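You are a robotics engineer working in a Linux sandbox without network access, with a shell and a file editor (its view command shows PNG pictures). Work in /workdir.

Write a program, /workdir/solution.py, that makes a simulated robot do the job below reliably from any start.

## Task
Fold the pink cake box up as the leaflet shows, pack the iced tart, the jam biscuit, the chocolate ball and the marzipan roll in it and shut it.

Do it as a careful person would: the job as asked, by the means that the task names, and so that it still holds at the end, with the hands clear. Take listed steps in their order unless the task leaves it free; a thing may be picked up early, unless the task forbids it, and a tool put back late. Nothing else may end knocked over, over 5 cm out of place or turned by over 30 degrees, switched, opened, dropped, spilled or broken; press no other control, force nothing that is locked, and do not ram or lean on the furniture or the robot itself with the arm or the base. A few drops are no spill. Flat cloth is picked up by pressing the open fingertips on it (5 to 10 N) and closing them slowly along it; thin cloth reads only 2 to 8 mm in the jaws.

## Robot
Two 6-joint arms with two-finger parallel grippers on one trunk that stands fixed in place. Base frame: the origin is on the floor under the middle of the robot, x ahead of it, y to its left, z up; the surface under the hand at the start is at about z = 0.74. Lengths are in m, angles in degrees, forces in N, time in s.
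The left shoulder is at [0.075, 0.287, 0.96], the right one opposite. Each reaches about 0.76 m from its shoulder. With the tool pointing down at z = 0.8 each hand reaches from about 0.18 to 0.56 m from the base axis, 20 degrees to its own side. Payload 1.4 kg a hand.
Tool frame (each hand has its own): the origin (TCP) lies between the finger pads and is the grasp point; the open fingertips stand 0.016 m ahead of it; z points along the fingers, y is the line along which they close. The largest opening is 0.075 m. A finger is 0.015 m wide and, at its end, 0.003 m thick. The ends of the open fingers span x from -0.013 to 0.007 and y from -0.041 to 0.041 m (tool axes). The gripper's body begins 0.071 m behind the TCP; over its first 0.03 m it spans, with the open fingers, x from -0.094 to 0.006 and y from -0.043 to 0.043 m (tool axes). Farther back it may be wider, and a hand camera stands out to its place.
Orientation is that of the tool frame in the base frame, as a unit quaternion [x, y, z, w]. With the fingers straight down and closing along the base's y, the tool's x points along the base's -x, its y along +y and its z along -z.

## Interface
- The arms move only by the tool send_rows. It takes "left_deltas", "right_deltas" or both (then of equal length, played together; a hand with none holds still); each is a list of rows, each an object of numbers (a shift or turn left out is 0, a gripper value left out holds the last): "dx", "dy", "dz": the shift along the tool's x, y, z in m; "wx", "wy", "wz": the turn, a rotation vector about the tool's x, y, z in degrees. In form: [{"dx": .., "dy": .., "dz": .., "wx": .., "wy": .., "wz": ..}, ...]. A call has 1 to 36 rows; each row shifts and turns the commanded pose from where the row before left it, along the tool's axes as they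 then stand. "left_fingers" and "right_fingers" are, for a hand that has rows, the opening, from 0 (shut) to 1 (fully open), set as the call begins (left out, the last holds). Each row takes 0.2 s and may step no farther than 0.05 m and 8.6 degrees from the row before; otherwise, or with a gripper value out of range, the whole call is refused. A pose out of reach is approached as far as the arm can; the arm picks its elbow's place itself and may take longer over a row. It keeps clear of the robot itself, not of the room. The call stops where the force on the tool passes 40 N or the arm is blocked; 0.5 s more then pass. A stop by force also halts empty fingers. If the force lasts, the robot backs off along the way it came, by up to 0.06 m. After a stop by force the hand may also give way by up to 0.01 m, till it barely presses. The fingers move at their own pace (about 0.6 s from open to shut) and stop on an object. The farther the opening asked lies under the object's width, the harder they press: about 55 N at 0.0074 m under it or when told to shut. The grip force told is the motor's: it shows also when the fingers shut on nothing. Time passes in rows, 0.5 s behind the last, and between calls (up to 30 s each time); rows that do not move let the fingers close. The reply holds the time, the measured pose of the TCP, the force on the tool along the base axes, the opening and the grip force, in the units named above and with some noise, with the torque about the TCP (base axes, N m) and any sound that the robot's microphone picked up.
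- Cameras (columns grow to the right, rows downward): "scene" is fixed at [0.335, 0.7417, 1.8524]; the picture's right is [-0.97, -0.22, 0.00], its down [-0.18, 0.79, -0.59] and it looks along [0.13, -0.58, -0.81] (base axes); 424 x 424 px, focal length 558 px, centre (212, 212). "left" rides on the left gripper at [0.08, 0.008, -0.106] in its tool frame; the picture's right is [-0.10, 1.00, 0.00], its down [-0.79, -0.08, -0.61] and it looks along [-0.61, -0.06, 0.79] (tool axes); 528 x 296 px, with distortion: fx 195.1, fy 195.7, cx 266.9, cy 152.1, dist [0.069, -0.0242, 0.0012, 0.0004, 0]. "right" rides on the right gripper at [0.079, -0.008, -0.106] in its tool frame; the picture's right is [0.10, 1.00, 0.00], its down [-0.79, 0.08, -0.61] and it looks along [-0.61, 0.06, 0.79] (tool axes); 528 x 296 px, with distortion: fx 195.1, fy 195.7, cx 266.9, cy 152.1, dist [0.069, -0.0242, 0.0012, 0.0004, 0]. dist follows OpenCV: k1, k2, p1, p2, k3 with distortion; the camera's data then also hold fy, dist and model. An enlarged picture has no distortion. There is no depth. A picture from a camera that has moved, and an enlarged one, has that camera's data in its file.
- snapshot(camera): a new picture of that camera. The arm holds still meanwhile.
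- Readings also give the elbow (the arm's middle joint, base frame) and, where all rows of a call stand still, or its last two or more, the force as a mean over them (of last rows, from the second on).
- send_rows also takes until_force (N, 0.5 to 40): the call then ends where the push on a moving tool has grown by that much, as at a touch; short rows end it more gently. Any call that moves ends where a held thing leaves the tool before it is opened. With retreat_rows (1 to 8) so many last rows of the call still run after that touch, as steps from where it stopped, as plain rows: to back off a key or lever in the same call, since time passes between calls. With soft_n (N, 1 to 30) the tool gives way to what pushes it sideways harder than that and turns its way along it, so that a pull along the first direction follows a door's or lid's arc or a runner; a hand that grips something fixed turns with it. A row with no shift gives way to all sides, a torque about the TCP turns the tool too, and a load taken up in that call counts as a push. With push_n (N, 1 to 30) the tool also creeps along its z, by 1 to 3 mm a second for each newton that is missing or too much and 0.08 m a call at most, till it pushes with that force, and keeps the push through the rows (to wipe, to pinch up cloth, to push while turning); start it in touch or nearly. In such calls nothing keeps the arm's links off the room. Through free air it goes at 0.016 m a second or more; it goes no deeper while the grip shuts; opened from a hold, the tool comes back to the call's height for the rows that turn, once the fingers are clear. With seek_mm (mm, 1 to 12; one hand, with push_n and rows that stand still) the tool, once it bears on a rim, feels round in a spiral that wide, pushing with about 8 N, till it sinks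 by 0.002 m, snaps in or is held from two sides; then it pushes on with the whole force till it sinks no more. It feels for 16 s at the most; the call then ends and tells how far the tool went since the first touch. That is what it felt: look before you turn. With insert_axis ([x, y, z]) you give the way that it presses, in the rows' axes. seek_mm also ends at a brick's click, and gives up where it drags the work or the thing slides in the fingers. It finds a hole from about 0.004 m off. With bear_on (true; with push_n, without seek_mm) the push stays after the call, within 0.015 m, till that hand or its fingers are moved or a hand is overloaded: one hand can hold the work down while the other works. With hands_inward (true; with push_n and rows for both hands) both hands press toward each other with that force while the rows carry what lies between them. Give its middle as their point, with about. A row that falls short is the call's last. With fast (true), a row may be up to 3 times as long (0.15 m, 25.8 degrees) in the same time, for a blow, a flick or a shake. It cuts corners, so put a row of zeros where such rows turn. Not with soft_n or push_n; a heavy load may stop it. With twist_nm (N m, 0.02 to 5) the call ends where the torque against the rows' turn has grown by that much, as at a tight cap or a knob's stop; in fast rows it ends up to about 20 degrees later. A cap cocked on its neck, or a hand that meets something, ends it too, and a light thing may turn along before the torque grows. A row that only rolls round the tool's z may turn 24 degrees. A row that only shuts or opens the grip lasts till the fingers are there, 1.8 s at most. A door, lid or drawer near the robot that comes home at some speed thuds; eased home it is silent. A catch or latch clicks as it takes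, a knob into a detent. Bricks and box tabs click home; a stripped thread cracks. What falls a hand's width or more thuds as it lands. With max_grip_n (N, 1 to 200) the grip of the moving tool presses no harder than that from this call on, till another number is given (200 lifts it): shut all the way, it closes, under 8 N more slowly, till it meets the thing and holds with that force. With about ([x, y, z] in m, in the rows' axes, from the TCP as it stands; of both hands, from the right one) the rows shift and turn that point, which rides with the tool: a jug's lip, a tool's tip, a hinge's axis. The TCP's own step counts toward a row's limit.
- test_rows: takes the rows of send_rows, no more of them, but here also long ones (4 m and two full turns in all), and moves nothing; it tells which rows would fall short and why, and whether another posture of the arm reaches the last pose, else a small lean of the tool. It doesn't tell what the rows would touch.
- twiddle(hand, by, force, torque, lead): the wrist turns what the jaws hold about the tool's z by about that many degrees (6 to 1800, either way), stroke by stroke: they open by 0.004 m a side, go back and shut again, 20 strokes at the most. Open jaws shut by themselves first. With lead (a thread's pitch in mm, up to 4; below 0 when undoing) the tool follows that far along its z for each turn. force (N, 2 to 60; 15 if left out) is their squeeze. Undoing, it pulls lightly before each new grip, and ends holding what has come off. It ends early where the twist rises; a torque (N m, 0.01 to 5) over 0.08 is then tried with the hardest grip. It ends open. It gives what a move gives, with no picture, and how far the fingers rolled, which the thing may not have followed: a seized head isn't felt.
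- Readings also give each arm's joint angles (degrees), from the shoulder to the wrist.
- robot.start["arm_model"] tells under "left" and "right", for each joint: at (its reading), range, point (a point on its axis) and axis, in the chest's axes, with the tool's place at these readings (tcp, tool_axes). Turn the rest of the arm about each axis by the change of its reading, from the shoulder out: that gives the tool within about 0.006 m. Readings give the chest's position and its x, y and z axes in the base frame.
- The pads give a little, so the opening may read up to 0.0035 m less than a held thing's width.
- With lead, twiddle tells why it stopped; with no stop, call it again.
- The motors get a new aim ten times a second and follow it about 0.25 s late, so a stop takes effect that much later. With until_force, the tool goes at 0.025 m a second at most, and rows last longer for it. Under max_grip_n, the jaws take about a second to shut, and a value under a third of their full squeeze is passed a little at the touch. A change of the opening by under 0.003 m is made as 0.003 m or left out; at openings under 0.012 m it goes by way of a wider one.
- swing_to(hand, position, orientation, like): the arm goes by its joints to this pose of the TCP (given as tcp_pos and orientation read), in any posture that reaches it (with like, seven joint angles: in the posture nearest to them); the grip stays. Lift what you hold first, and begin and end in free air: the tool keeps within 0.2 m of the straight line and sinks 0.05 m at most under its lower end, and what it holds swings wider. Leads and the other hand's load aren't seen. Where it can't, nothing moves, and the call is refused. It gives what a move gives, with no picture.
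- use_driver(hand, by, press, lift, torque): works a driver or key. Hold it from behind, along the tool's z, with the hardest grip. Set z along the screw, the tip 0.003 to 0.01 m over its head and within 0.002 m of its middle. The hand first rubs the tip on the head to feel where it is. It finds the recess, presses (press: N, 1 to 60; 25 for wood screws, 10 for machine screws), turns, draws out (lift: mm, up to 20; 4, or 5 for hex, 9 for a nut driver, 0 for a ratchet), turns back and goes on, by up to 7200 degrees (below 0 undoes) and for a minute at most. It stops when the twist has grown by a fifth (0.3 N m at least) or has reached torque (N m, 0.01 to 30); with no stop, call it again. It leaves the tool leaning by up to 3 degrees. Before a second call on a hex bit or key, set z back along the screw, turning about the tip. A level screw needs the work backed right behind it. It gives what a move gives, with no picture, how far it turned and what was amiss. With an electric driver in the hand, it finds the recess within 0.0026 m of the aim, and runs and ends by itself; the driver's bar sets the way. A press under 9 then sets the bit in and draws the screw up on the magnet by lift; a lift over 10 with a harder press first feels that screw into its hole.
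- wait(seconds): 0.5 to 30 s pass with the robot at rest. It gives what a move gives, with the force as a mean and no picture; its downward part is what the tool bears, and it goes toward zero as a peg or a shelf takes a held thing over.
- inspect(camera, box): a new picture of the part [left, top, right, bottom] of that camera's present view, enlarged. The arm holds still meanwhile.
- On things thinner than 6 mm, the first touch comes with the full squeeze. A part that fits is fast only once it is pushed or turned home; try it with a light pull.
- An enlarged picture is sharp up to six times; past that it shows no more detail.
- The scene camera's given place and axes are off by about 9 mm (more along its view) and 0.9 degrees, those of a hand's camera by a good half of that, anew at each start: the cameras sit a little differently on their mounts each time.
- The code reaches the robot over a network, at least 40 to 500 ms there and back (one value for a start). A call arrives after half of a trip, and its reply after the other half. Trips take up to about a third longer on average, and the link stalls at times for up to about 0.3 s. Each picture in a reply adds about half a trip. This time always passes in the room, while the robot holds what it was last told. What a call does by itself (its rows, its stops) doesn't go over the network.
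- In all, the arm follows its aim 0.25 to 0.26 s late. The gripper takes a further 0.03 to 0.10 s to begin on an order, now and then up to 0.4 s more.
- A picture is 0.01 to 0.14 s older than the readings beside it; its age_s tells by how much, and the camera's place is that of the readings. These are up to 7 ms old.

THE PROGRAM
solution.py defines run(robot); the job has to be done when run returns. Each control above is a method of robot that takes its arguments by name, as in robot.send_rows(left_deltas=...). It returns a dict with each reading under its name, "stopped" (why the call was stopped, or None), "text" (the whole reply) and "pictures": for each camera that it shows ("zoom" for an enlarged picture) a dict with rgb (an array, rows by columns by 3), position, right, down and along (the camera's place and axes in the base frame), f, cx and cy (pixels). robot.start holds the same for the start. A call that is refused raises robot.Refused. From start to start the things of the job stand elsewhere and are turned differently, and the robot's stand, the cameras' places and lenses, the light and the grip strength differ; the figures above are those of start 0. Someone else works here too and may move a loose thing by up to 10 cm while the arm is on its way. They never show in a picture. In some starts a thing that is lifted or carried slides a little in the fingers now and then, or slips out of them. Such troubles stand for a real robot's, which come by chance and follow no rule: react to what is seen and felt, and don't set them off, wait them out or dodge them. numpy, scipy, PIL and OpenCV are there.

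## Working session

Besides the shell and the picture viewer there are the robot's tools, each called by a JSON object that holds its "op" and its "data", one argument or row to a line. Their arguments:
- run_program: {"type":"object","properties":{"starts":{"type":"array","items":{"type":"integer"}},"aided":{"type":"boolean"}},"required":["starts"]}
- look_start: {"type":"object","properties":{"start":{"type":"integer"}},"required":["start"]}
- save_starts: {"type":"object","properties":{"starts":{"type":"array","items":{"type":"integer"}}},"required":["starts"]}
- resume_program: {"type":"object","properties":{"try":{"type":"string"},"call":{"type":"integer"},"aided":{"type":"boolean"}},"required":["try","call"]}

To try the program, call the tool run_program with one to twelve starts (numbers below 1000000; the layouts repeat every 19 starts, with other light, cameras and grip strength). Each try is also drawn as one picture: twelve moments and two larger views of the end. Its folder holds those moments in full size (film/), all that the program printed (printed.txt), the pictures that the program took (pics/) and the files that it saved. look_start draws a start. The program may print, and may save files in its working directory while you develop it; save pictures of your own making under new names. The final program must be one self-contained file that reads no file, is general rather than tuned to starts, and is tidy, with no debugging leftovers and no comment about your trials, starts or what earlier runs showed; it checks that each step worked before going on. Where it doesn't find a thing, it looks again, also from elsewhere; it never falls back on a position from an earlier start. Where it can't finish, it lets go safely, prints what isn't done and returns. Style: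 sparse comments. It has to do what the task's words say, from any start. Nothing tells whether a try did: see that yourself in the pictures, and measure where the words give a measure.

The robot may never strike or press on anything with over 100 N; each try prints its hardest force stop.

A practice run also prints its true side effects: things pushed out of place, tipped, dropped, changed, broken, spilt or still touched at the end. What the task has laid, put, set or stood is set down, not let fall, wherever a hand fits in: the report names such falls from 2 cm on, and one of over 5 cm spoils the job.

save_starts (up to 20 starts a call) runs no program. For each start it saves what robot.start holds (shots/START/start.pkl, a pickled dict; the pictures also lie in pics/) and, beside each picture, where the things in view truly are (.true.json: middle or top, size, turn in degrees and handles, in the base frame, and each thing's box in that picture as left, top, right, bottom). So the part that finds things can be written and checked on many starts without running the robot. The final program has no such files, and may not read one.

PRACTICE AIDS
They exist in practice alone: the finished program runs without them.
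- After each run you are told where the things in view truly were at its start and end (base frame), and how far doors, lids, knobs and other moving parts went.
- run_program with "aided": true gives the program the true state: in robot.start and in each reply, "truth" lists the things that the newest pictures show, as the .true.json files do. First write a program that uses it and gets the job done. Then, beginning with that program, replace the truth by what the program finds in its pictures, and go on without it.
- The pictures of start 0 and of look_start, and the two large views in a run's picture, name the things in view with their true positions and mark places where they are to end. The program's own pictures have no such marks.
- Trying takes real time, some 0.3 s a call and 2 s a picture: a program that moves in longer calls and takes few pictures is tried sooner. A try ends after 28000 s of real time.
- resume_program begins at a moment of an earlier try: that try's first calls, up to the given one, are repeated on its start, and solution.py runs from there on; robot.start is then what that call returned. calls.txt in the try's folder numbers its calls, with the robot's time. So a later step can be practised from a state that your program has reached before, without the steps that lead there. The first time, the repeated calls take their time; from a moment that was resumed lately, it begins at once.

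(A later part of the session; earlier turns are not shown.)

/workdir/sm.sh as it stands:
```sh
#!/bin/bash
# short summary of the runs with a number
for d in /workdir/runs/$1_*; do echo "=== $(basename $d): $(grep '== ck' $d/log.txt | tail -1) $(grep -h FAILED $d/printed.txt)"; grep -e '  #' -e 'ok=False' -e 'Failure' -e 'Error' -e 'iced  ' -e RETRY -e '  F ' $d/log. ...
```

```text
truly, at the start (base frame, m): pink cake box middle [0.364, 0.221, 0.741], turned -141.0 degrees; iced tart middle [0.468, -0.179, 0.756], turned -45.0 degrees; pink cake box inside top [0.366, 0.217, 0.742], turned -141.0 degrees; jam biscuit middle [0.536, -0.247, 0.756], turned -45.0 degrees; chocolate ball middle [0.384, -0.265, 0.759], turned -45.0 degrees; marzipan roll middle [0.452, -0.332, 0.756], turned -39.0 degrees; pink cake box right back ear middle [0.328, 0.084, 0.741], turned to 0.0 degrees (shut 90.0, open 0.0); pink cake box right outer wall middle [0.273, 0.146, 0.741], turned to -0.0 degrees (shut 90.0, open 0.0); pink cake box right wall top middle [0.251, 0.128, 0.741], turned to 0.0 degrees (shut 90.0, open 0.0); pink cake box right inner wall middle [0.23, 0.111, 0.741], turned to 0.0 degrees (shut 90.0, open 0.0); pink cake box right lid wing middle [0.393, 0.024, 0.741], turned to 0.0 degrees (shut 90.0, open 0.0); pink cake box back wall middle [0.417, 0.155, 0.741], turned to -0.0 degrees (shut 90.0, open 0.0); pink cake box lid middle [0.47, 0.091, 0.741], turned to 0.0 degrees (shut 90.0, open 0.0); pink cake box right front ear middle [0.223, 0.212, 0.741], turned to -0.0 degrees (shut 90.0, open 0.0); pink cake box front wall middle [0.31, 0.286, 0.741], turned to 0.0 degrees (shut 90.0, open 0.0); pink cake box tuck flap middle [0.521, 0.029, 0.741],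 turned to 0.0 degrees (shut 90.0, open 0.0)
truly, at the end (base frame, m): pink cake box middle [0.43, 0.13, 0.741], turned -63.0 degrees; jam biscuit middle [0.396, 0.15, 0.754], turned -16.0 degrees; cake sheet middle [0.461, -0.256, 0.744], turned -45.0 degrees; pink cake box left wall top middle [0.39, 0.209, 0.793], turned to 89.5 degrees (shut 90.0, open 0.0); pink cake box left outer wall middle [0.389, 0.211, 0.767], turned to 89.5 degrees (shut 90.0, open 0.0); pink cake box left lid wing middle [0.391, 0.203, 0.771], turned to 88.8 degrees (shut 90.0, open 0.0); pink cake box lid middle [0.43, 0.13, 0.791], turned to 90.7 degrees (shut 90.0, open 0.0); pink cake box tuck flap middle [0.381, 0.105, 0.766], turned to 93.5 degrees (shut 90.0, open 0.0); pink cake box front wall middle [0.378, 0.103, 0.767], turned to 89.1 degrees (shut 90.0, open 0.0); pink cake box right wall top middle [0.471, 0.051, 0.793], turned to 89.1 degrees (shut 90.0, open 0.0); pink cake box right outer wall middle [0.472, 0.049, 0.767], turned to 89.5 degrees (shut 90.0, open 0.0); pink cake box right lid wing middle [0.466, 0.056, 0.771], turned to 90.2 degrees (shut 90.0, open 0.0); pink cake box right inner wall middle [0.469, 0.053, 0.768], turned to 90.1 degrees (shut 90.0, open 0.0)
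truly, parts that move: pink cake box right back ear turns from 90 (shut) to 0 (open) degrees: 0 at the start, -4.1 to 150.1 on the way, 89.5 at the end; pink cake box right outer wall turns from 90 (shut) to 0 (open) degrees: -0 at the start, -0 to 90.5 on the way, 89.5 at the end; pink cake box right wall top turns from 90 (shut) to 0 (open) degrees: 0 at the start, -0.3 to 103.5 on the way, 89.1 at the end; pink cake box right inner wall turns from 90 (shut) to 0 (open) degrees: 0 at the start, -0.2 to 108 on the way, 90.1 at the end; pink cake box right lid wing turns from 90 (shut) to 0 (open) degrees: 0 at the start, 0 to 152.8 on the way, 90.2 at the end; pink cake box back wall turns from 90 (shut) to 0 (open) degrees: -0 at the start, -0.2 to 139.5 on the way, 91.5 at the end; pink cake box lid turns from 90 (shut) to 0 (open) degrees: 0 at the start, -73.8 to 90.7 on the way, 90.7 at the end; pink cake box right front ear turns from 90 (shut) to 0 (open) degrees: -0 at the start, -7.1 to 151.4 on the way, 89.5 at the end
Once more, as the chocolate ball does not get into the box.

start 72566: the program ran to its end; ended at 1172 s after 590 calls; force stops 0; side effects: none; picture: runs/127_start72566/film.png
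truly, at the start (base frame, m): pink cake box middle [0.488, 0.182, 0.741], turned -62.0 degrees; iced tart middle [0.53, -0.366, 0.756], turned 103.0 degrees; pink cake box inside top [0.492, 0.184, 0.742], turned -62.0 degrees; jam biscuit middle [0.509, -0.273, 0.756], turned 103.0 degrees; chocolate ball middle [0.647, -0.34, 0.759], turned 103.0 degrees; marzipan roll middle [0.626, -0.246, 0.756], turned 109.0 degrees; pink cake box front wall middle [0.414, 0.142, 0.741], turned to 0.0 degrees (shut 90.0, open 0.0); pink cake box right front ear middle [0.47, 0.042, 0.741], turned to -0.0 degrees (shut 90.0, open 0.0); pink cake box left front ear middle [0.361, 0.243, 0.741], turned to -0.0 degrees (shut 90.0, open 0.0); pink cake box right outer wall middle [0.544, 0.079, 0.741], turned to -0.0 degrees (shut 90.0, open 0.0); pink cake box right wall top middle [0.557, 0.054, 0.741], turned to 0.0 degrees (shut 90.0, open 0.0); pink cake box left outer wall middle [0.433, 0.285, 0.741], turned to -0.0 degrees (shut 90.0, open 0.0); pink cake box right inner wall middle [0.571, 0.029, 0.741], turned to 0.0 degrees (shut 90.0, open 0.0); pink cake box left wall top middle [0.419, 0.31, 0.741], turned to 0.0 degrees (shut 90.0, open 0.0); pink cake box left inner wall middle [0.406, 0.334, 0.741], turned to 0.0 degrees (shut 90.0, open 0.0); pink cake box back wall middle [0.563, 0.222, 0.741], turned to -0.0 degrees (shut 90.0, open 0.0)
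truly, at the end (base frame, m): pink cake box left wall top middle [0.359, 0.216, 0.793], turned to 88.6 degrees (shut 90.0, open 0.0); pink cake box left outer wall middle [0.358, 0.218, 0.767], turned to 89.5 degrees (shut 90.0, open 0.0); pink cake box left inner wall middle [0.36, 0.214, 0.768], turned to 90.6 degrees (shut 90.0, open 0.0); pink cake box left lid wing middle [0.36, 0.21, 0.771], turned to 88.8 degrees (shut 90.0, open 0.0); cake sheet middle [0.579, -0.307, 0.744], turned 103.0 degrees; pink cake box lid middle [0.402, 0.139, 0.791], turned to 90.8 degrees (shut 90.0, open 0.0); pink cake box back wall middle [0.453, 0.167, 0.767], turned to 91.5 degrees (shut 90.0, open 0.0); pink cake box tuck flap middle [0.355, 0.113, 0.766], turned to 96.5 degrees (shut 90.0, open 0.0); pink cake box front wall middle [0.351, 0.11, 0.767], turned to 89.2 degrees (shut 90.0, open 0.0); pink cake box right wall top middle [0.445, 0.061, 0.793], turned to 86.9 degrees (shut 90.0, open 0.0); pink cake box right outer wall middle [0.446, 0.059, 0.767], turned to 89.5 degrees (shut 90.0, open 0.0); pink cake box right lid wing middle [0.44, 0.067, 0.771], turned to 94.0 degrees (shut 90.0, open 0.0); pink cake box right inner wall middle [0.444, 0.064, 0.768], turned to 92.3 degrees (shut 90.0, open 0.0)
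truly, parts that move: pink cake box front wall turns from 90 (shut) to 0 (open) degrees: 0 at the start, 0 to 145.3 on the way, 89.2 at the end; pink cake box right front ear turns from 90 (shut) to 0 (open) degrees: -0 at the start, -9.5 to 145.2 on the way, 89.5 at the end; pink cake box left front ear turns from 90 (shut) to 0 (open) degrees: -0 at the start, -9.5 to 147.8 on the way, 89.5 at the end; pink cake box right outer wall turns from 90 (shut) to 0 (open) degrees: -0 at the start, -0.2 to 90.4 on the way, 89.5 at the end; pink cake box right wall top turns from 90 (shut) to 0 (open) degrees: 0 at the start, -0.1 to 100.4 on the way, 86.9 at the end; pink cake box left outer wall turns from 90 (shut) to 0 (open) degrees: -0 at the start, -0.2 to 90.5 on the way, 89.5 at the end; pink cake box right inner wall turns from 90 (shut) to 0 (open) degrees: 0 at the start, 0 to 107.2 on the way, 92.3 at the end; pink cake box left wall top turns from 90 (shut) to 0 (open) degrees: 0 at the start, 0 to 102.8 on the way, 88.6 at the end

start 72653: the program ran to its end; ended at 997 s after 647 calls; force stops 0; side effects: none; picture: runs/127_start72653/film.png
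truly, at the start (base frame, m): pink cake box middle [0.458, 0.169, 0.741], turned -88.0 degrees; iced tart middle [0.51, -0.221, 0.756], turned 95.0 degrees; pink cake box inside top [0.462, 0.169, 0.742], turned -88.0 degrees; jam biscuit middle [0.501, -0.125, 0.756], turned 95.0 degrees; chocolate ball middle [0.629, -0.209, 0.759], turned 95.0 degrees; marzipan roll middle [0.62, -0.114, 0.756], turned 101.0 degrees; pink cake box right front ear middle [0.378, 0.053, 0.741], turned to -0.0 degrees (shut 90.0, open 0.0); pink cake box front wall middle [0.374, 0.167, 0.741], turned to 0.0 degrees (shut 90.0, open 0.0); pink cake box right outer wall middle [0.461, 0.052, 0.741], turned to -0.0 degrees (shut 90.0, open 0.0); pink cake box right wall top middle [0.462, 0.024, 0.741], turned to 0.0 degrees (shut 90.0, open 0.0); pink cake box right inner wall middle [0.463, -0.004, 0.741], turned to 0.0 degrees (shut 90.0, open 0.0); pink cake box left front ear middle [0.372, 0.281, 0.741], turned to -0.0 degrees (shut 90.0, open 0.0); pink cake box right back ear middle [0.544, 0.057, 0.741], turned to 0.0 degrees (shut 90.0, open 0.0); pink cake box left outer wall middle [0.455, 0.286, 0.741], turned to -0.0 degrees (shut 90.0, open 0.0); pink cake box back wall middle [0.543, 0.171, 0.741], turned to -0.0 degrees (shut 90.0, open 0.0); pink cake box left wall top middle [0.454, 0.314, 0.741], turned to 0.0 degrees (shut 90.0, open 0.0)
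truly, at the end (base frame, m): pink cake box left wall top middle [0.383, 0.197, 0.793], turned to 86.8 degrees (shut 90.0, open 0.0); pink cake box left outer wall middle [0.382, 0.2, 0.767], turned to 89.5 degrees (shut 90.0, open 0.0); pink cake box left lid wing middle [0.383, 0.191, 0.771], turned to 88.8 degrees (shut 90.0, open 0.0); cake sheet middle [0.565, -0.167, 0.744], turned 95.0 degrees; pink cake box lid middle [0.416, 0.115, 0.791], turned to 90.8 degrees (shut 90.0, open 0.0); pink cake box right wall top middle [0.449, 0.033, 0.793], turned to 90.9 degrees (shut 90.0, open 0.0); pink cake box back wall middle [0.47, 0.136, 0.767], turned to 91.5 degrees (shut 90.0, open 0.0); pink cake box right outer wall middle [0.45, 0.03, 0.767], turned to 89.5 degrees (shut 90.0, open 0.0); pink cake box tuck flap middle [0.366, 0.095, 0.766], turned to 96.2 degrees (shut 90.0, open 0.0); pink cake box front wall middle [0.361, 0.093, 0.767], turned to 89.2 degrees (shut 90.0, open 0.0); pink cake box right lid wing middle [0.445, 0.038, 0.771], turned to 90.3 degrees (shut 90.0, open 0.0); pink cake box right inner wall middle [0.448, 0.035, 0.767], turned to 88.3 degrees (shut 90.0, open 0.0)
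truly, parts that move: pink cake box right front ear turns from 90 (shut) to 0 (open) degrees: -0 at the start, -13.2 to 155.5 on the way, 89.5 at the end; pink cake box front wall turns from 90 (shut) to 0 (open) degrees: 0 at the start, 0 to 147.2 on the way, 89.2 at the end; pink cake box right outer wall turns from 90 (shut) to 0 (open) degrees: -0 at the start, -0 to 90.5 on the way, 89.5 at the end; pink cake box right wall top turns from 90 (shut) to 0 (open) degrees: 0 at the start, -0.7 to 100.8 on the way, 90.9 at the end; pink cake box right inner wall turns from 90 (shut) to 0 (open) degrees: 0 at the start, -0.6 to 104.1 on the way, 88.3 at the end; pink cake box left front ear turns from 90 (shut) to 0 (open) degrees: -0 at the start, -13.2 to 150.8 on the way, 89.5 at the end; pink cake box right back ear turns from 90 (shut) to 0 (open) degrees: 0 at the start, -11.1 to 152.1 on the way, 89.5 at the end; pink cake box left outer wall turns from 90 (shut) to 0 (open) degrees: -0 at the start, -0 to 89.7 on the way, 89.5 at the end

start 72788: the program ran to its end; ended at 999 s after 604 calls; force stops 0; side effects: none; picture: runs/127_start72788/film.png
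truly, at the start (base frame, m): pink cake box middle [0.466, 0.186, 0.741], turned -95.0 degrees; iced tart middle [0.513, -0.247, 0.756], turned 120.0 degrees; pink cake box inside top [0.47, 0.185, 0.742], turned -95.0 degrees; jam biscuit middle [0.465, -0.163, 0.756], turned 120.0 degrees; chocolate ball middle [0.617, -0.187, 0.759], turned 120.0 degrees; marzipan roll middle [0.569, -0.104, 0.756], turned 126.0 degrees; pink cake box right front ear middle [0.373, 0.079, 0.741], turned to -0.0 degrees (shut 90.0, open 0.0); pink cake box front wall middle [0.382, 0.193, 0.741], turned to 0.0 degrees (shut 90.0, open 0.0); pink cake box right outer wall middle [0.456, 0.069, 0.741], turned to -0.0 degrees (shut 90.0, open 0.0); pink cake box right wall top middle [0.453, 0.041, 0.741], turned to 0.0 degrees (shut 90.0, open 0.0); pink cake box right inner wall middle [0.451, 0.013, 0.741], turned to 0.0 degrees (shut 90.0, open 0.0); pink cake box left front ear middle [0.394, 0.307, 0.741], turned to -0.0 degrees (shut 90.0, open 0.0); pink cake box right back ear middle [0.538, 0.064, 0.741], turned to 0.0 degrees (shut 90.0, open 0.0); pink cake box back wall middle [0.55, 0.178, 0.741], turned to -0.0 degrees (shut 90.0, open 0.0); pink cake box left outer wall middle [0.477, 0.302, 0.741], turned to -0.0 degrees (shut 90.0, open 0.0); pink cake box left wall top middle [0.479, 0.33, 0.741], turned to 0.0 degrees (shut 90.0, open 0.0)
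truly, at the end (base frame, m): pink cake box left wall top middle [0.386, 0.213, 0.793], turned to 90.6 degrees (shut 90.0, open 0.0); pink cake box left outer wall middle [0.385, 0.215, 0.767], turned to 89.5 degrees (shut 90.0, open 0.0); pink cake box left lid wing middle [0.387, 0.207, 0.771], turned to 88.8 degrees (shut 90.0, open 0.0); cake sheet middle [0.541, -0.175, 0.744], turned 120.0 degrees; pink cake box lid middle [0.422, 0.132, 0.791], turned to 90.7 degrees (shut 90.0, open 0.0); pink cake box back wall middle [0.475, 0.156, 0.767], turned to 91.5 degrees (shut 90.0, open 0.0); pink cake box tuck flap middle [0.373, 0.11, 0.766], turned to 95.4 degrees (shut 90.0, open 0.0); pink cake box front wall middle [0.369, 0.108, 0.767], turned to 89.1 degrees (shut 90.0, open 0.0); pink cake box right wall top middle [0.459, 0.052, 0.793], turned to 87.9 degrees (shut 90.0, open 0.0); pink cake box right outer wall middle [0.46, 0.05, 0.767], turned to 89.5 degrees (shut 90.0, open 0.0); pink cake box right lid wing middle [0.454, 0.057, 0.771], turned to 91.6 degrees (shut 90.0, open 0.0); pink cake box right inner wall middle [0.458, 0.054, 0.768], turned to 91.3 degrees (shut 90.0, open 0.0)
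truly, parts that move: pink cake box right front ear turns from 90 (shut) to 0 (open) degrees: -0 at the start, -7.7 to 142.5 on the way, 89.5 at the end; pink cake box front wall turns from 90 (shut) to 0 (open) degrees: 0 at the start, 0 to 144.5 on the way, 89.1 at the end; pink cake box right outer wall turns from 90 (shut) to 0 (open) degrees: -0 at the start, -0 to 90.5 on the way, 89.5 at the end; pink cake box right wall top turns from 90 (shut) to 0 (open) degrees: 0 at the start, -0.1 to 100.1 on the way, 87.9 at the end; pink cake box right inner wall turns from 90 (shut) to 0 (open) degrees: 0 at the start, -0.1 to 105.7 on the way, 91.3 at the end; pink cake box left front ear turns from 90 (shut) to 0 (open) degrees: -0 at the start, -7.7 to 147.2 on the way, 89.5 at the end; pink cake box right back ear turns from 90 (shut) to 0 (open) degrees: 0 at the start, -27.1 to 149.2 on the way, 89.5 at the end; pink cake box back wall turns from 90 (shut) to 0 (open) degrees: -0 at the start, -0.1 to 148.6 on the way, 91.5 at the end

start 72851: the program ran to its end; ended at 1099 s after 684 calls; force stops 1, the hardest at 40 N; side effects: cakebox cave broken; picture: runs/127_start72851/film.png
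truly, at the start (base frame, m): pink cake box middle [0.488, 0.182, 0.741], turned -62.0 degrees; iced tart middle [0.53, -0.366, 0.756], turned 103.0 degrees; pink cake box inside top [0.492, 0.184, 0.742], turned -62.0 degrees; jam biscuit middle [0.509, -0.273, 0.756], turned 103.0 degrees; chocolate ball middle [0.647, -0.34, 0.759], turned 103.0 degrees; marzipan roll middle [0.626, -0.246, 0.756], turned 109.0 degrees; pink cake box front wall middle [0.414, 0.142, 0.741], turned to 0.0 degrees (shut 90.0, open 0.0); pink cake box right front ear middle [0.47, 0.042, 0.741], turned to -0.0 degrees (shut 90.0, open 0.0); pink cake box left front ear middle [0.361, 0.243, 0.741], turned to -0.0 degrees (shut 90.0, open 0.0); pink cake box right outer wall middle [0.544, 0.079, 0.741], turned to -0.0 degrees (shut 90.0, open 0.0); pink cake box right wall top middle [0.557, 0.054, 0.741], turned to 0.0 degrees (shut 90.0, open 0.0); pink cake box right inner wall middle [0.571, 0.029, 0.741], turned to 0.0 degrees (shut 90.0, open 0.0); pink cake box left outer wall middle [0.433, 0.285, 0.741], turned to -0.0 degrees (shut 90.0, open 0.0); pink cake box left wall top middle [0.419, 0.31, 0.741], turned to 0.0 degrees (shut 90.0, open 0.0); pink cake box left inner wall middle [0.406, 0.334, 0.741], turned to 0.0 degrees (shut 90.0, open 0.0); pink cake box back wall middle [0.563, 0.222, 0.741], turned to -0.0 degrees (shut 90.0, open 0.0)
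truly, at the end (base frame, m): pink cake box left wall top middle [0.367, 0.224, 0.793], turned to 90.1 degrees (shut 90.0, open 0.0); pink cake box left outer wall middle [0.366, 0.226, 0.767], turned to 89.5 degrees (shut 90.0, open 0.0); cake sheet middle [0.58, -0.307, 0.744], turned 103.0 degrees; pink cake box lid middle [0.413, 0.148, 0.791], turned to 90.7 degrees (shut 90.0, open 0.0); pink cake box tuck flap middle [0.366, 0.12, 0.766], turned to 94.1 degrees (shut 90.0, open 0.0); pink cake box front wall middle [0.363, 0.118, 0.767], turned to 89.1 degrees (shut 90.0, open 0.0); pink cake box right wall top middle [0.459, 0.072, 0.793], turned to 88.4 degrees (shut 90.0, open 0.0)
truly, parts that move: pink cake box front wall turns from 90 (shut) to 0 (open) degrees: 0 at the start, 0 to 147.5 on the way, 89.1 at the end; pink cake box right front ear turns from 90 (shut) to 0 (open) degrees: -0 at the start, -13.9 to 151.9 on the way, 89.5 at the end; pink cake box left front ear turns from 90 (shut) to 0 (open) degrees: -0 at the start, -13.9 to 148.6 on the way, 89.5 at the end; pink cake box right outer wall turns from 90 (shut) to 0 (open) degrees: -0 at the start, -0 to 90.4 on the way, 89.5 at the end; pink cake box right wall top turns from 90 (shut) to 0 (open) degrees: 0 at the start, -0.4 to 100.8 on the way, 88.4 at the end; pink cake box right inner wall turns from 90 (shut) to 0 (open) degrees: 0 at the start, -0.3 to 106 on the way, 90.8 at the end; pink cake box left outer wall turns from 90 (shut) to 0 (open) degrees: -0 at the start, -0.6 to 90.5 on the way, 89.5 at the end; pink cake box left wall top turns from 90 (shut) to 0 (open) degrees: 0 at the start, -0.1 to 103.5 on the way, 90.1 at the end

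start 72970: the program ran to its end; ended at 1003 s after 619 calls; force stops 1, the hardest at 40 N; side effects: cakebox cave broken; picture: runs/127_start72970/film.png
truly, at the start (base frame, m): pink cake box middle [0.304, 0.107, 0.741], turned -93.0 degrees; iced tart middle [0.414, -0.267, 0.756], turned 144.0 degrees; pink cake box inside top [0.308, 0.107, 0.742], turned -93.0 degrees; jam biscuit middle [0.336, -0.211, 0.756], turned 144.0 degrees; chocolate ball middle [0.484, -0.17, 0.759], turned 144.0 degrees; marzipan roll middle [0.406, -0.114, 0.756], turned 150.0 degrees; pink cake box back wall middle [0.388, 0.103, 0.741], turned to -0.0 degrees (shut 90.0, open 0.0); pink cake box right outer wall middle [0.298, -0.009, 0.741], turned to -0.0 degrees (shut 90.0, open 0.0); pink cake box front wall middle [0.22, 0.112, 0.741], turned to 0.0 degrees (shut 90.0, open 0.0); cake sheet middle [0.41, -0.191, 0.744], turned 144.0 degrees; pink cake box right back ear middle [0.381, -0.01, 0.741], turned to 0.0 degrees (shut 90.0, open 0.0); pink cake box right wall top middle [0.297, -0.038, 0.741], turned to 0.0 degrees (shut 90.0, open 0.0); pink cake box right front ear middle [0.216, -0.002, 0.741], turned to -0.0 degrees (shut 90.0, open 0.0); pink cake box right inner wall middle [0.296, -0.066, 0.741], turned to 0.0 degrees (shut 90.0, open 0.0); pink cake box left outer wall middle [0.31, 0.224, 0.741], turned to -0.0 degrees (shut 90.0, open 0.0); pink cake box lid middle [0.472, 0.099, 0.741], turned to -0.0 degrees (shut 90.0, open 0.0)
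truly, at the end (base frame, m): cake sheet middle [0.41, -0.191, 0.744], turned 144.0 degrees; pink cake box left wall top middle [0.366, 0.228, 0.793], turned to 89.4 degrees (shut 90.0, open 0.0); pink cake box left outer wall middle [0.365, 0.23, 0.767], turned to 89.5 degrees (shut 90.0, open 0.0); pink cake box left inner wall middle [0.367, 0.225, 0.768], turned to 89.8 degrees (shut 90.0, open 0.0); pink cake box lid middle [0.406, 0.149, 0.791], turned to 90.7 degrees (shut 90.0, open 0.0); pink cake box tuck flap middle [0.357, 0.124, 0.766], turned to 94.2 degrees (shut 90.0, open 0.0); pink cake box front wall middle [0.354, 0.122, 0.767], turned to 89.1 degrees (shut 90.0, open 0.0); pink cake box right wall top middle [0.446, 0.07, 0.793], turned to 95.0 degrees (shut 90.0, open 0.0)
truly, parts that move: pink cake box back wall turns from 90 (shut) to 0 (open) degrees: -0 at the start, -0.2 to 140.4 on the way, 91.5 at the end; pink cake box right outer wall turns from 90 (shut) to 0 (open) degrees: -0 at the start, -0 to 90.5 on the way, 89.5 at the end; pink cake box front wall turns from 90 (shut) to 0 (open) degrees: 0 at the start, 0 to 145.5 on the way, 89.1 at the end; pink cake box right back ear turns from 90 (shut) to 0 (open) degrees: 0 at the start, -5.8 to 149 on the way, 89.5 at the end; pink cake box right wall top turns from 90 (shut) to 0 (open) degrees: 0 at the start, -0.4 to 103.6 on the way, 95 at the end; pink cake box right front ear turns from 90 (shut) to 0 (open) degrees: -0 at the start, -9.9 to 154.7 on the way, 89.5 at the end; pink cake box right inner wall turns from 90 (shut) to 0 (open) degrees: 0 at the start, -0.3 to 108 on the way, 84.2 at the end; pink cake box left outer wall turns from 90 (shut) to 0 (open) degrees: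 -0 at the start, -0.6 to 90.5 on the way, 89.5 at the end
```

```bash
cd /workdir; cat src/f_pack.py; ./sm.sh 127 | head -80
```

```text
# ---------------------------------------------------------------- packing; cakes are kept track of in the base frame

GRIP_HEIGHT, CARRY_HEIGHT = 2, 80
# The cakes are soft: jaws shut to this share of a cake's width press with about 3 N.
CAKE_GRIP = 0.85
PACK_POSE, GATE = vec(335, 140, 38), vec(0, -180, CARRY_HEIGHT)
TRAY_VIEWS = ((420, -230, 80), (470, -190, 0), (330, -200, 0), (420, -120, 80), (420, -330, 70), (400, 20, 60))
Plan = namedtuple('Plan', 'room lean take give goal')


def leaning(yaw, lean):
    return hand(yaw, heading(yaw), lean)


def arm_room(arm, tip, R):
    """How far a pose in the base frame is from the joints' ends (degrees) and from the robot's body (2 mm)."""
    joints = inverse(arm.side, tip, R)
    balls, radii = arm_balls(arm.side, joints)[3:], BALL_RADII[3:]
    return min(joint_margin(joints), np.min(balls[:, 0] - radii - np.where(balls[:, 2] - radii < 905, 164, 125)) / 2)


def cake_outline(name, find):
    cake = CAKES[name]
    ends = [O] if find.axis is None else [20 * heading(find.axis), -20 * heading(find.axis)]
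    return np.vstack([find.foot + end + cake.width / 2 * RING + 0.7 * cake.height * Z for end in ends])


class Packer(Folder):
    def __init__(self, robot):
        super().__init__(robot)
        self.cakes, self.packed, self.places, self.surveys = {}, [], [], 0

    def set_box(self):
        """Takes the box by its left wall to where the right hand reaches all of its floor."""
        arm = self.left
        tip, R = self.grip_wall(arm)
        self.carry(arm, (tip + Z, R), PACK_POSE)
        self.move(arm, opening=40)
        self.withdraw(arm)
        self.move(arm, opening=75)
        self.confirm(arm)
        self.note('set', arm)
        self.park(arm)

    def spot(self, name, share=1):
        return vec(*self.state[:2], FLOOR) + share * rot(Z, self.state[2]) @ vec(*CAKES[name].spot, 0)

    def inside_box(self, point):
        o, B = box_frame(self.state)
        return np.all(np.abs((point - o) @ B)[:2] < (HALF_DEPTH, HALF_WIDTH))

    def sight(self, name, picture, around, reach):
        """The best match for a cake on the tray or the table near a place, or in the box."""
        camera, others = self.right.camera(self.state), [find.foot for find in self.cakes.values()] + [O]
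        finds = [Find(0, around, None)]
        for level, centre, span in ((TRAY, around, reach), (TABLE, around, reach), (FLOOR, self.state, 90)):
            find = find_cake(picture, *camera, name, vec(*centre[:2], level), span)
            if self.inside_box(find.foot) == (level == FLOOR) and cdist([find.foot], others).min() > 36:
                finds.append(find._replace(score=find.score - 0.08 * (level != TRAY)))
        return max(finds, key=attrgetter('score'))

    def survey_cakes(self, name):
        """Searches for all cakes from above; the one named has to be among those found."""
        for _ in TRAY_VIEWS:
            x, y, yaw = TRAY_VIEWS[self.surveys % len(TRAY_VIEWS)]
            self.surveys += 1
            self.travel(self.right, within_reach(-1, vec(x, y, 940), leaning(yaw, -12)), 75)
            picture = self.snapshot(self.right)
            for (sure, near), each in product(((0.66, np.inf), (0.53, 190)), CAKES):
                if each not in self.cakes:
                    find = self.sight(each, picture, vec(420, y + 30, TABLE), 270)
                    if find.score > sure and cdist([find.foot], self.places + [O]).min() < near:
                        self.cakes[each] = find
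                        self.places += [find.foot] * int(find.foot[2] == TRAY)
            if len(self.cakes) == len(CAKES):
                break
        if name not in self.cakes:
            raise Failure(f'the {name} is not to be found')

    def plan(self, name, goals, headings):
        """The lean, the goal and the headings at both ends that leave the right hand most room."""
        cake, find, (o, B) = CAKES[name], self.cakes[name], box_frame(self.state)
        card = o + np.r_[self.rim(), place(self.state[ANGLES], FACE, FACE_OWNER)[0]] @ B.T
        others = [cake_outline(*item) for item in self.cakes.items() if item[0] != name]
        things = np.vstack([card[card[:, 2] > TABLE + 4]] + others)

        def room(foot, yaw, lean, opening):
            R, tip = leaning(yaw, lean), foot + GRIP_HEIGHT * Z
            least = min(arm_room(self.right, tip, R), arm_room(self.right, tip + 70 * Z, R),
                        *[2 * hand_distance((things - tip - rise * Z) @ R, opening).min() + 12 for rise in (0, 30)])
            return min(least, 12) + least / 20

        plans = []
        for lean in range(-20, 37, 4):
            yaws = range(-120, 131, 10) if find.axis is None else (find.axis, find.axis + 180)
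            here, take = max((room(find.foot, yaw, lean, min(75, cake.width + 26)), yaw) for yaw in yaws)
            for goal in goals:
                there, give = max((room(goal, yaw, lean, cake.width + 4), yaw) for yaw in headings)
                plans.append(Plan(min(here, there) - abs(lean - 22) / 10, lean, take, give, goal))
        return max(plans, key=attrgetter('room'))

    def next_move(self, name):
        """Plans a cake's way into the box, or else to a handier place on the tray."""
        turns = np.arange(-30, 61, 10) if self.cakes[name].axis is None else 90
        plans = [self.plan(name, [self.spot(name)], np.atleast_1d(self.state[2] + turns))]
        if plans[0].room < 1 and self.places:
            taken = [find.foot for find in self.cakes.values()]
            middle = vec(*np.mean(self.places, 0)[:2], TRAY)
            free = [goal for goal in self.places + [middle] if cdist([goal], taken).min() > 60]
            plans += [self.plan(name, free, range(-90, 91, 30))] if free else []
        return max(plans, key=attrgetter('room'))

    def recheck(self, name, reach, sure=0.6):
        """Looks at a cake again; tells whether it still stands about where it was thought to."""
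        before = self.cakes.pop(name)
        picture = self.snapshot(self.right)
        find = find_cake(picture, *self.right.camera(self.state), name, before.foot, reach)
        if find.score < sure:
            find = max(find, self.sight(name, picture, before.foot, 120), key=attrgetter('score'))
        self.note(f'saw {find.score:.2f} {(find.foot - before.foot)} {find.axis}')
        if find.score < min(sure, 0.52):
            return False
        self.cakes[name] = find
        return np.linalg.norm(find.foot - before.foot) < reach

    def holding(self, name):
        return self.right.squeeze > 1.1 and self.right.width < CAKES[name].width + 2

    def pick(self, name, plan):
        """Takes a cake up by its sides; returns the tool's point at its foot, or None."""
        arm, cake = self.right, CAKES[name]
        corner = lower_corner(leaning(0, plan.lean))

        def aim(height, force=O):
            _, foot, axis = self.cakes[name]
            yaw = plan.take if axis is None else plan.take + wrap(axis - plan.take, 180)
            R = leaning(yaw, plan.lean)
            return self.aim_world(arm, foot + heading(yaw) + (height - R[2] @ corner) * Z, R, force)

        self.travel(arm, aim(80), 75)
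        if not self.recheck(name, 40):
            return None
        self.move(arm, aim(52), step=15)
        if not self.recheck(name, 15):
            return None
        (eye, axes), find = arm.camera(self.state), self.cakes[name]
        ray = axes.T @ (find.foot + 15 * Z - eye)
        self.move(arm, aim(52), aim(8), step=10, opening=min(75, cake.width + 26))
        self.move(arm, aim(-3, -6 * Z), step=4, pause=1)
        if self.where(arm, corner)[2] > find.foot[2] - TABLE + 7:
            return None
        self.feel_table(arm, corner, find.foot[2] - TABLE)
        eye, axes = arm.camera(self.state, arm.looked_from)
        middle = eye + axes @ ray * (find.foot[2] + 15 - eye[2]) / (axes[2] @ ray)
        self.cakes[name] = find._replace(foot=vec(*middle[:2], find.foot[2]))
        self.move(arm, aim(GRIP_HEIGHT), step=5, pause=1)
        self.note(f'before {self.cakes[name].foot - self.pose(arm)[0]}')
        self.move(arm, opening=CAKE_GRIP * cake.width, pause=4)
        tip, R = self.pose(arm)
        along, offset = unit(R[:, 0] * [1, 1, 0]), self.cakes[name].foot - tip
        foot = R.T @ (np.clip(offset @ along, -2, 4) * along + offset[2] * Z)
        self.note(f'offset {offset @ along:.1f} {offset @ R[:, 1]:.1f} {offset[2]:.1f}')
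        self.note(f'grip {foot} {arm.squeeze} N', arm)
        if self.holding(name):
            self.move(arm, aim(30), step=12)
        return foot if self.holding(name) else None

    def bring(self, name, R, foot):
        """Carries a cake past the lid's wing and over its spot; tells whether the box is there to take it."""
        arm = self.right
        gate = self.aim_world(arm, self.to_world(GATE, R)[0], R, at=foot)
        aim = lambda: self.aim_world(arm, self.spot(name) + CARRY_HEIGHT * Z, R, at=foot)
        self.move(arm, *self.transit(arm, gate, 50), swing=7)
        for _ in range(4):
            if not self.holding(name) or not self.look(arm) or self.astray(PACK_POSE):
                break
            if np.linalg.norm(aim()[0] - arm.command[0]) < 15:
                return True
            self.move(arm, aim())
        self.move(arm, gate)
        return False

    def put(self, name, plan, foot):
        """Sets a cake down at its goal, or back where it was; tells whether it stayed in the fingers till then."""
        arm, yaw, goals = self.right, plan.give, [plan.goal]
        aim = lambda goal, height: self.aim_world(arm, goal + height * Z, leaning(yaw, plan.lean), at=foot)
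        packing = plan.goal[2] == FLOOR
        if packing and self.bring(name, leaning(yaw, plan.lean), foot):
            goals = [self.spot(name, share) for share in (1, 0.85, 0.7)]
            self.move(arm, aim(goals[0], 62), step=10)
        elif self.holding(name):
            if packing:
                yaw, goals = plan.take, [self.cakes[name].foot]
            self.move(arm, *self.transit(arm, aim(goals[0], 45), 50), swing=7)
        if not self.holding(name):
            return False
        self.move(arm, aim(goals[0], 30), step=8, pause=1)
        self.snapshot(arm)
        for goal in goals:
            self.move(arm, aim(goal, 30), aim(goal, -2), step=6, pause=1)
            self.note('down', arm, foot)
            if self.where(arm, foot)[2] < goal[2] - TABLE + 10:
                break
        held = self.holding(name)
        self.move(arm, opening=CAKES[name].width + 4, pause=1)
        self.move(arm, aim(goal, 85), step=12)
        self.move(arm, opening=75)
        self.loosen(3, 2)
        self.cakes[name] = Find(1, goal, None if self.cakes[name].axis is None else yaw)
        if packing and goal[2] != FLOOR:
            raise Failure('the box is not where it was')
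        return held

    def pack_cake(self, name):
        for _ in range(8):
            if self.astray(PACK_POSE):
                self.park(self.right)
                self.set_box()
            for each in self.packed:
                self.cakes[each] = self.cakes[each]._replace(foot=self.spot(each))
            if name not in self.cakes:
                self.survey_cakes(name)
            if np.linalg.norm(self.cakes[name].foot - self.spot(name)) < 21:
                return self.packed.append(name)
            plan = self.next_move(name)
            self.note(f'{name} plan {np.rint(plan[:4])}')
            foot = self.pick(name, plan)
            if foot is not None and self.put(name, plan, foot):
                self.recheck(name, 14, 0.3)
            elif self.right.width < 74:
                self.move(self.right, opening=min(75, CAKES[name].width + 20))
                self.cakes.pop(name, None)
        raise Failure(f'the {name} does not get into the box')

    def pack(self):
        for name in CAKES:
            if name not in self.packed:
                self.pack_cake(name)
        self.park(self.right)


=== 127_start70537: == ck shut call 620 t 930.0 
   iced  [ 27.2 -34.5  13. ] t0 jam b [-21.1  30.8  13. ] t0 choco [31.4 46.8 16. ] t0 marzi [-23.9 -34.7  13. ] t0
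 tuck=95(95) rw=96(89) | [418 133  27]  [415 133  26]
=== 127_start70671: == ck shut call 776 t 1359.9 
  # 71 ["left hand out of reach, approached as far as the arm can: row 9 (row 9: the arm would meet the robot's body; short by 0.008 m and 1.0 degrees)"]
  # 73 ["left hand out of reach, approached as far as the arm can: row 1 (row 1: the arm would meet the robot's body; short by 0.012 m and 0.0 degrees)"]
RETRY 394 Failure('the left side does not come off the table') ['fold_left_side', 'raise_side', 'lift_side']
RETRY 572 Failure('the box is not where it was') ['pack', 'pack_cake', 'put']
   iced  [ 27.2 -34.5  13. ] t0 jam b [-21.1  30.8  13. ] t0 choco [27.8 47.2 16. ] t0 marzi [-22.3 -37.4  13. ] t0
 tuck=92(95) rw=94(89) | [418 154  27]  [428 135  25]
=== 127_start72019: == ck shut call 610 t 915.6 
   iced  [ 28.5 -34.7  13. ] t0 jam b [-19.6  31.4  13. ] t0 choco [34.  48.4 16. ] t0 marzi [-27.2 -32.   13. ] t0
 tuck=94(95) | [428 138  27]  [422 134  27]
=== 127_start72154: == ck shut call 606 t 946.5 
   iced  [ 22.3 -35.7  13. ] t0 jam b [-20.4  30.2  13. ] t0 choco [34.1 48.4 16. ] t0 marzi [-23.  -36.8  13. ] t0
 tuck=98(95) rw=94(89) | [416 134  26]  [419 131  25]
=== 127_start72228: == ck shut call 645 t 1039.2 
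  # 25 ['stopped in row 1 (left hand): the force on the tool passed its limit at 40 N (the readings are from after the stop); the commanded pose is now the measured one']
   iced  [ 25.1 -35.4  13. ] t0 jam b [-19.   30.3  13. ] t0 choco [32.2 46.1 16. ] t0 marzi [-24.1 -33.3  13. ] t0
 tuck=93(95) rt=86(89) ri=93(89) | [430 143  28]  [420 138  27]
=== 127_start72340: == ck shut call 640 t 1037.1 
   iced  [ 25.1 -35.8  13. ] t0 jam b [-25.   27.9  13. ] t0 choco [27.4 43.4 16. ] t0 marzi [-24.6 -36.7  13. ] t0
 tuck=93(95) rw=94(89) | [423 126  24]  [421 132  23]
=== 127_start72441: == ck shut call 747 t 1291.8 
  # 336 ['stopped in row 2 (left hand): the force on the tool passed its limit at 40 N (the readings are from after the stop); the commanded pose is now the measured one'
RETRY 564 Failure('the chocolate ball does not get into the box') ['pack', 'pack_cake']
   iced  [ 28.5 -35.6  13. ] t0 jam b [-21.3  30.3  13. ] t0 choco [27.9 45.2 16. ] t0 marzi [-25.5 -33.4  13. ] t0
 tuck=94(95) | [430 130  27]  [419 136  28]
=== 127_start72566: == ck shut call 584 t 1155.5 
   iced  [ 28.7 -35.8  13. ] t0 jam b [-14.  30.  13.] t0 choco [33.6 46.2 16. ] t0 marzi [-23.3 -34.   13. ] t0
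 tuck=96(95) rw=94(89) | [402 139  29]  [408 129  27]
=== 127_start72653: == ck shut call 641 t 982.8 
   iced  [ 28.9 -33.7  13. ] t0 jam b [-17.9  32.   13. ] t0 choco [27.7 46.5 16. ] t0 marzi [-25.3 -39.6  13. ] t0
 tuck=96(95) | [416 115  22]  [408 133  24]
=== 127_start72788: == ck shut call 598 t 984.0 
   iced  [ 25.7 -35.3  13. ] t0 jam b [-18.8  31.2  13. ] t0 choco [30.1 45.  16. ] t0 marzi [-23.9 -37.1  13. ] t0
 tuck=95(95) | [422 133  24]  [409 133  23]
=== 127_start72851: == ck shut call 678 t 1084.5 
  # 133 ['stopped in row 1 (right hand): the force on the tool passed its limit at 40 N (the readings are from after the stop); the commanded pose is now the measured one
   iced  [ 28.  -36.6  13. ] t0 jam b [-19.6  29.5  13. ] t0 choco [34.9 47.8 16. ] t0 marzi [-22.5 -34.6  13. ] t0
 tuck=94(95) rw=93(89) | [413 148  31]  [419 137  29]
=== 127_start72970: == ck shut call 613 t 988.5 
  # 38 ['stopped in row 1 (left hand): the force on the tool passed its limit at 40 N (the readings are from after the stop); the commanded pose is now the measured one']
   iced  [ 28.  -34.9  13. ] t0 jam b [-21.3  30.4  13. ] t0 choco [29.3 47.4 16. ] t0 marzi [-28.1 -33.9  14. ] t18
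 tuck=94(95) rt=95(89) ri=84(89) | [406 149  27]  [414 133  25]
```

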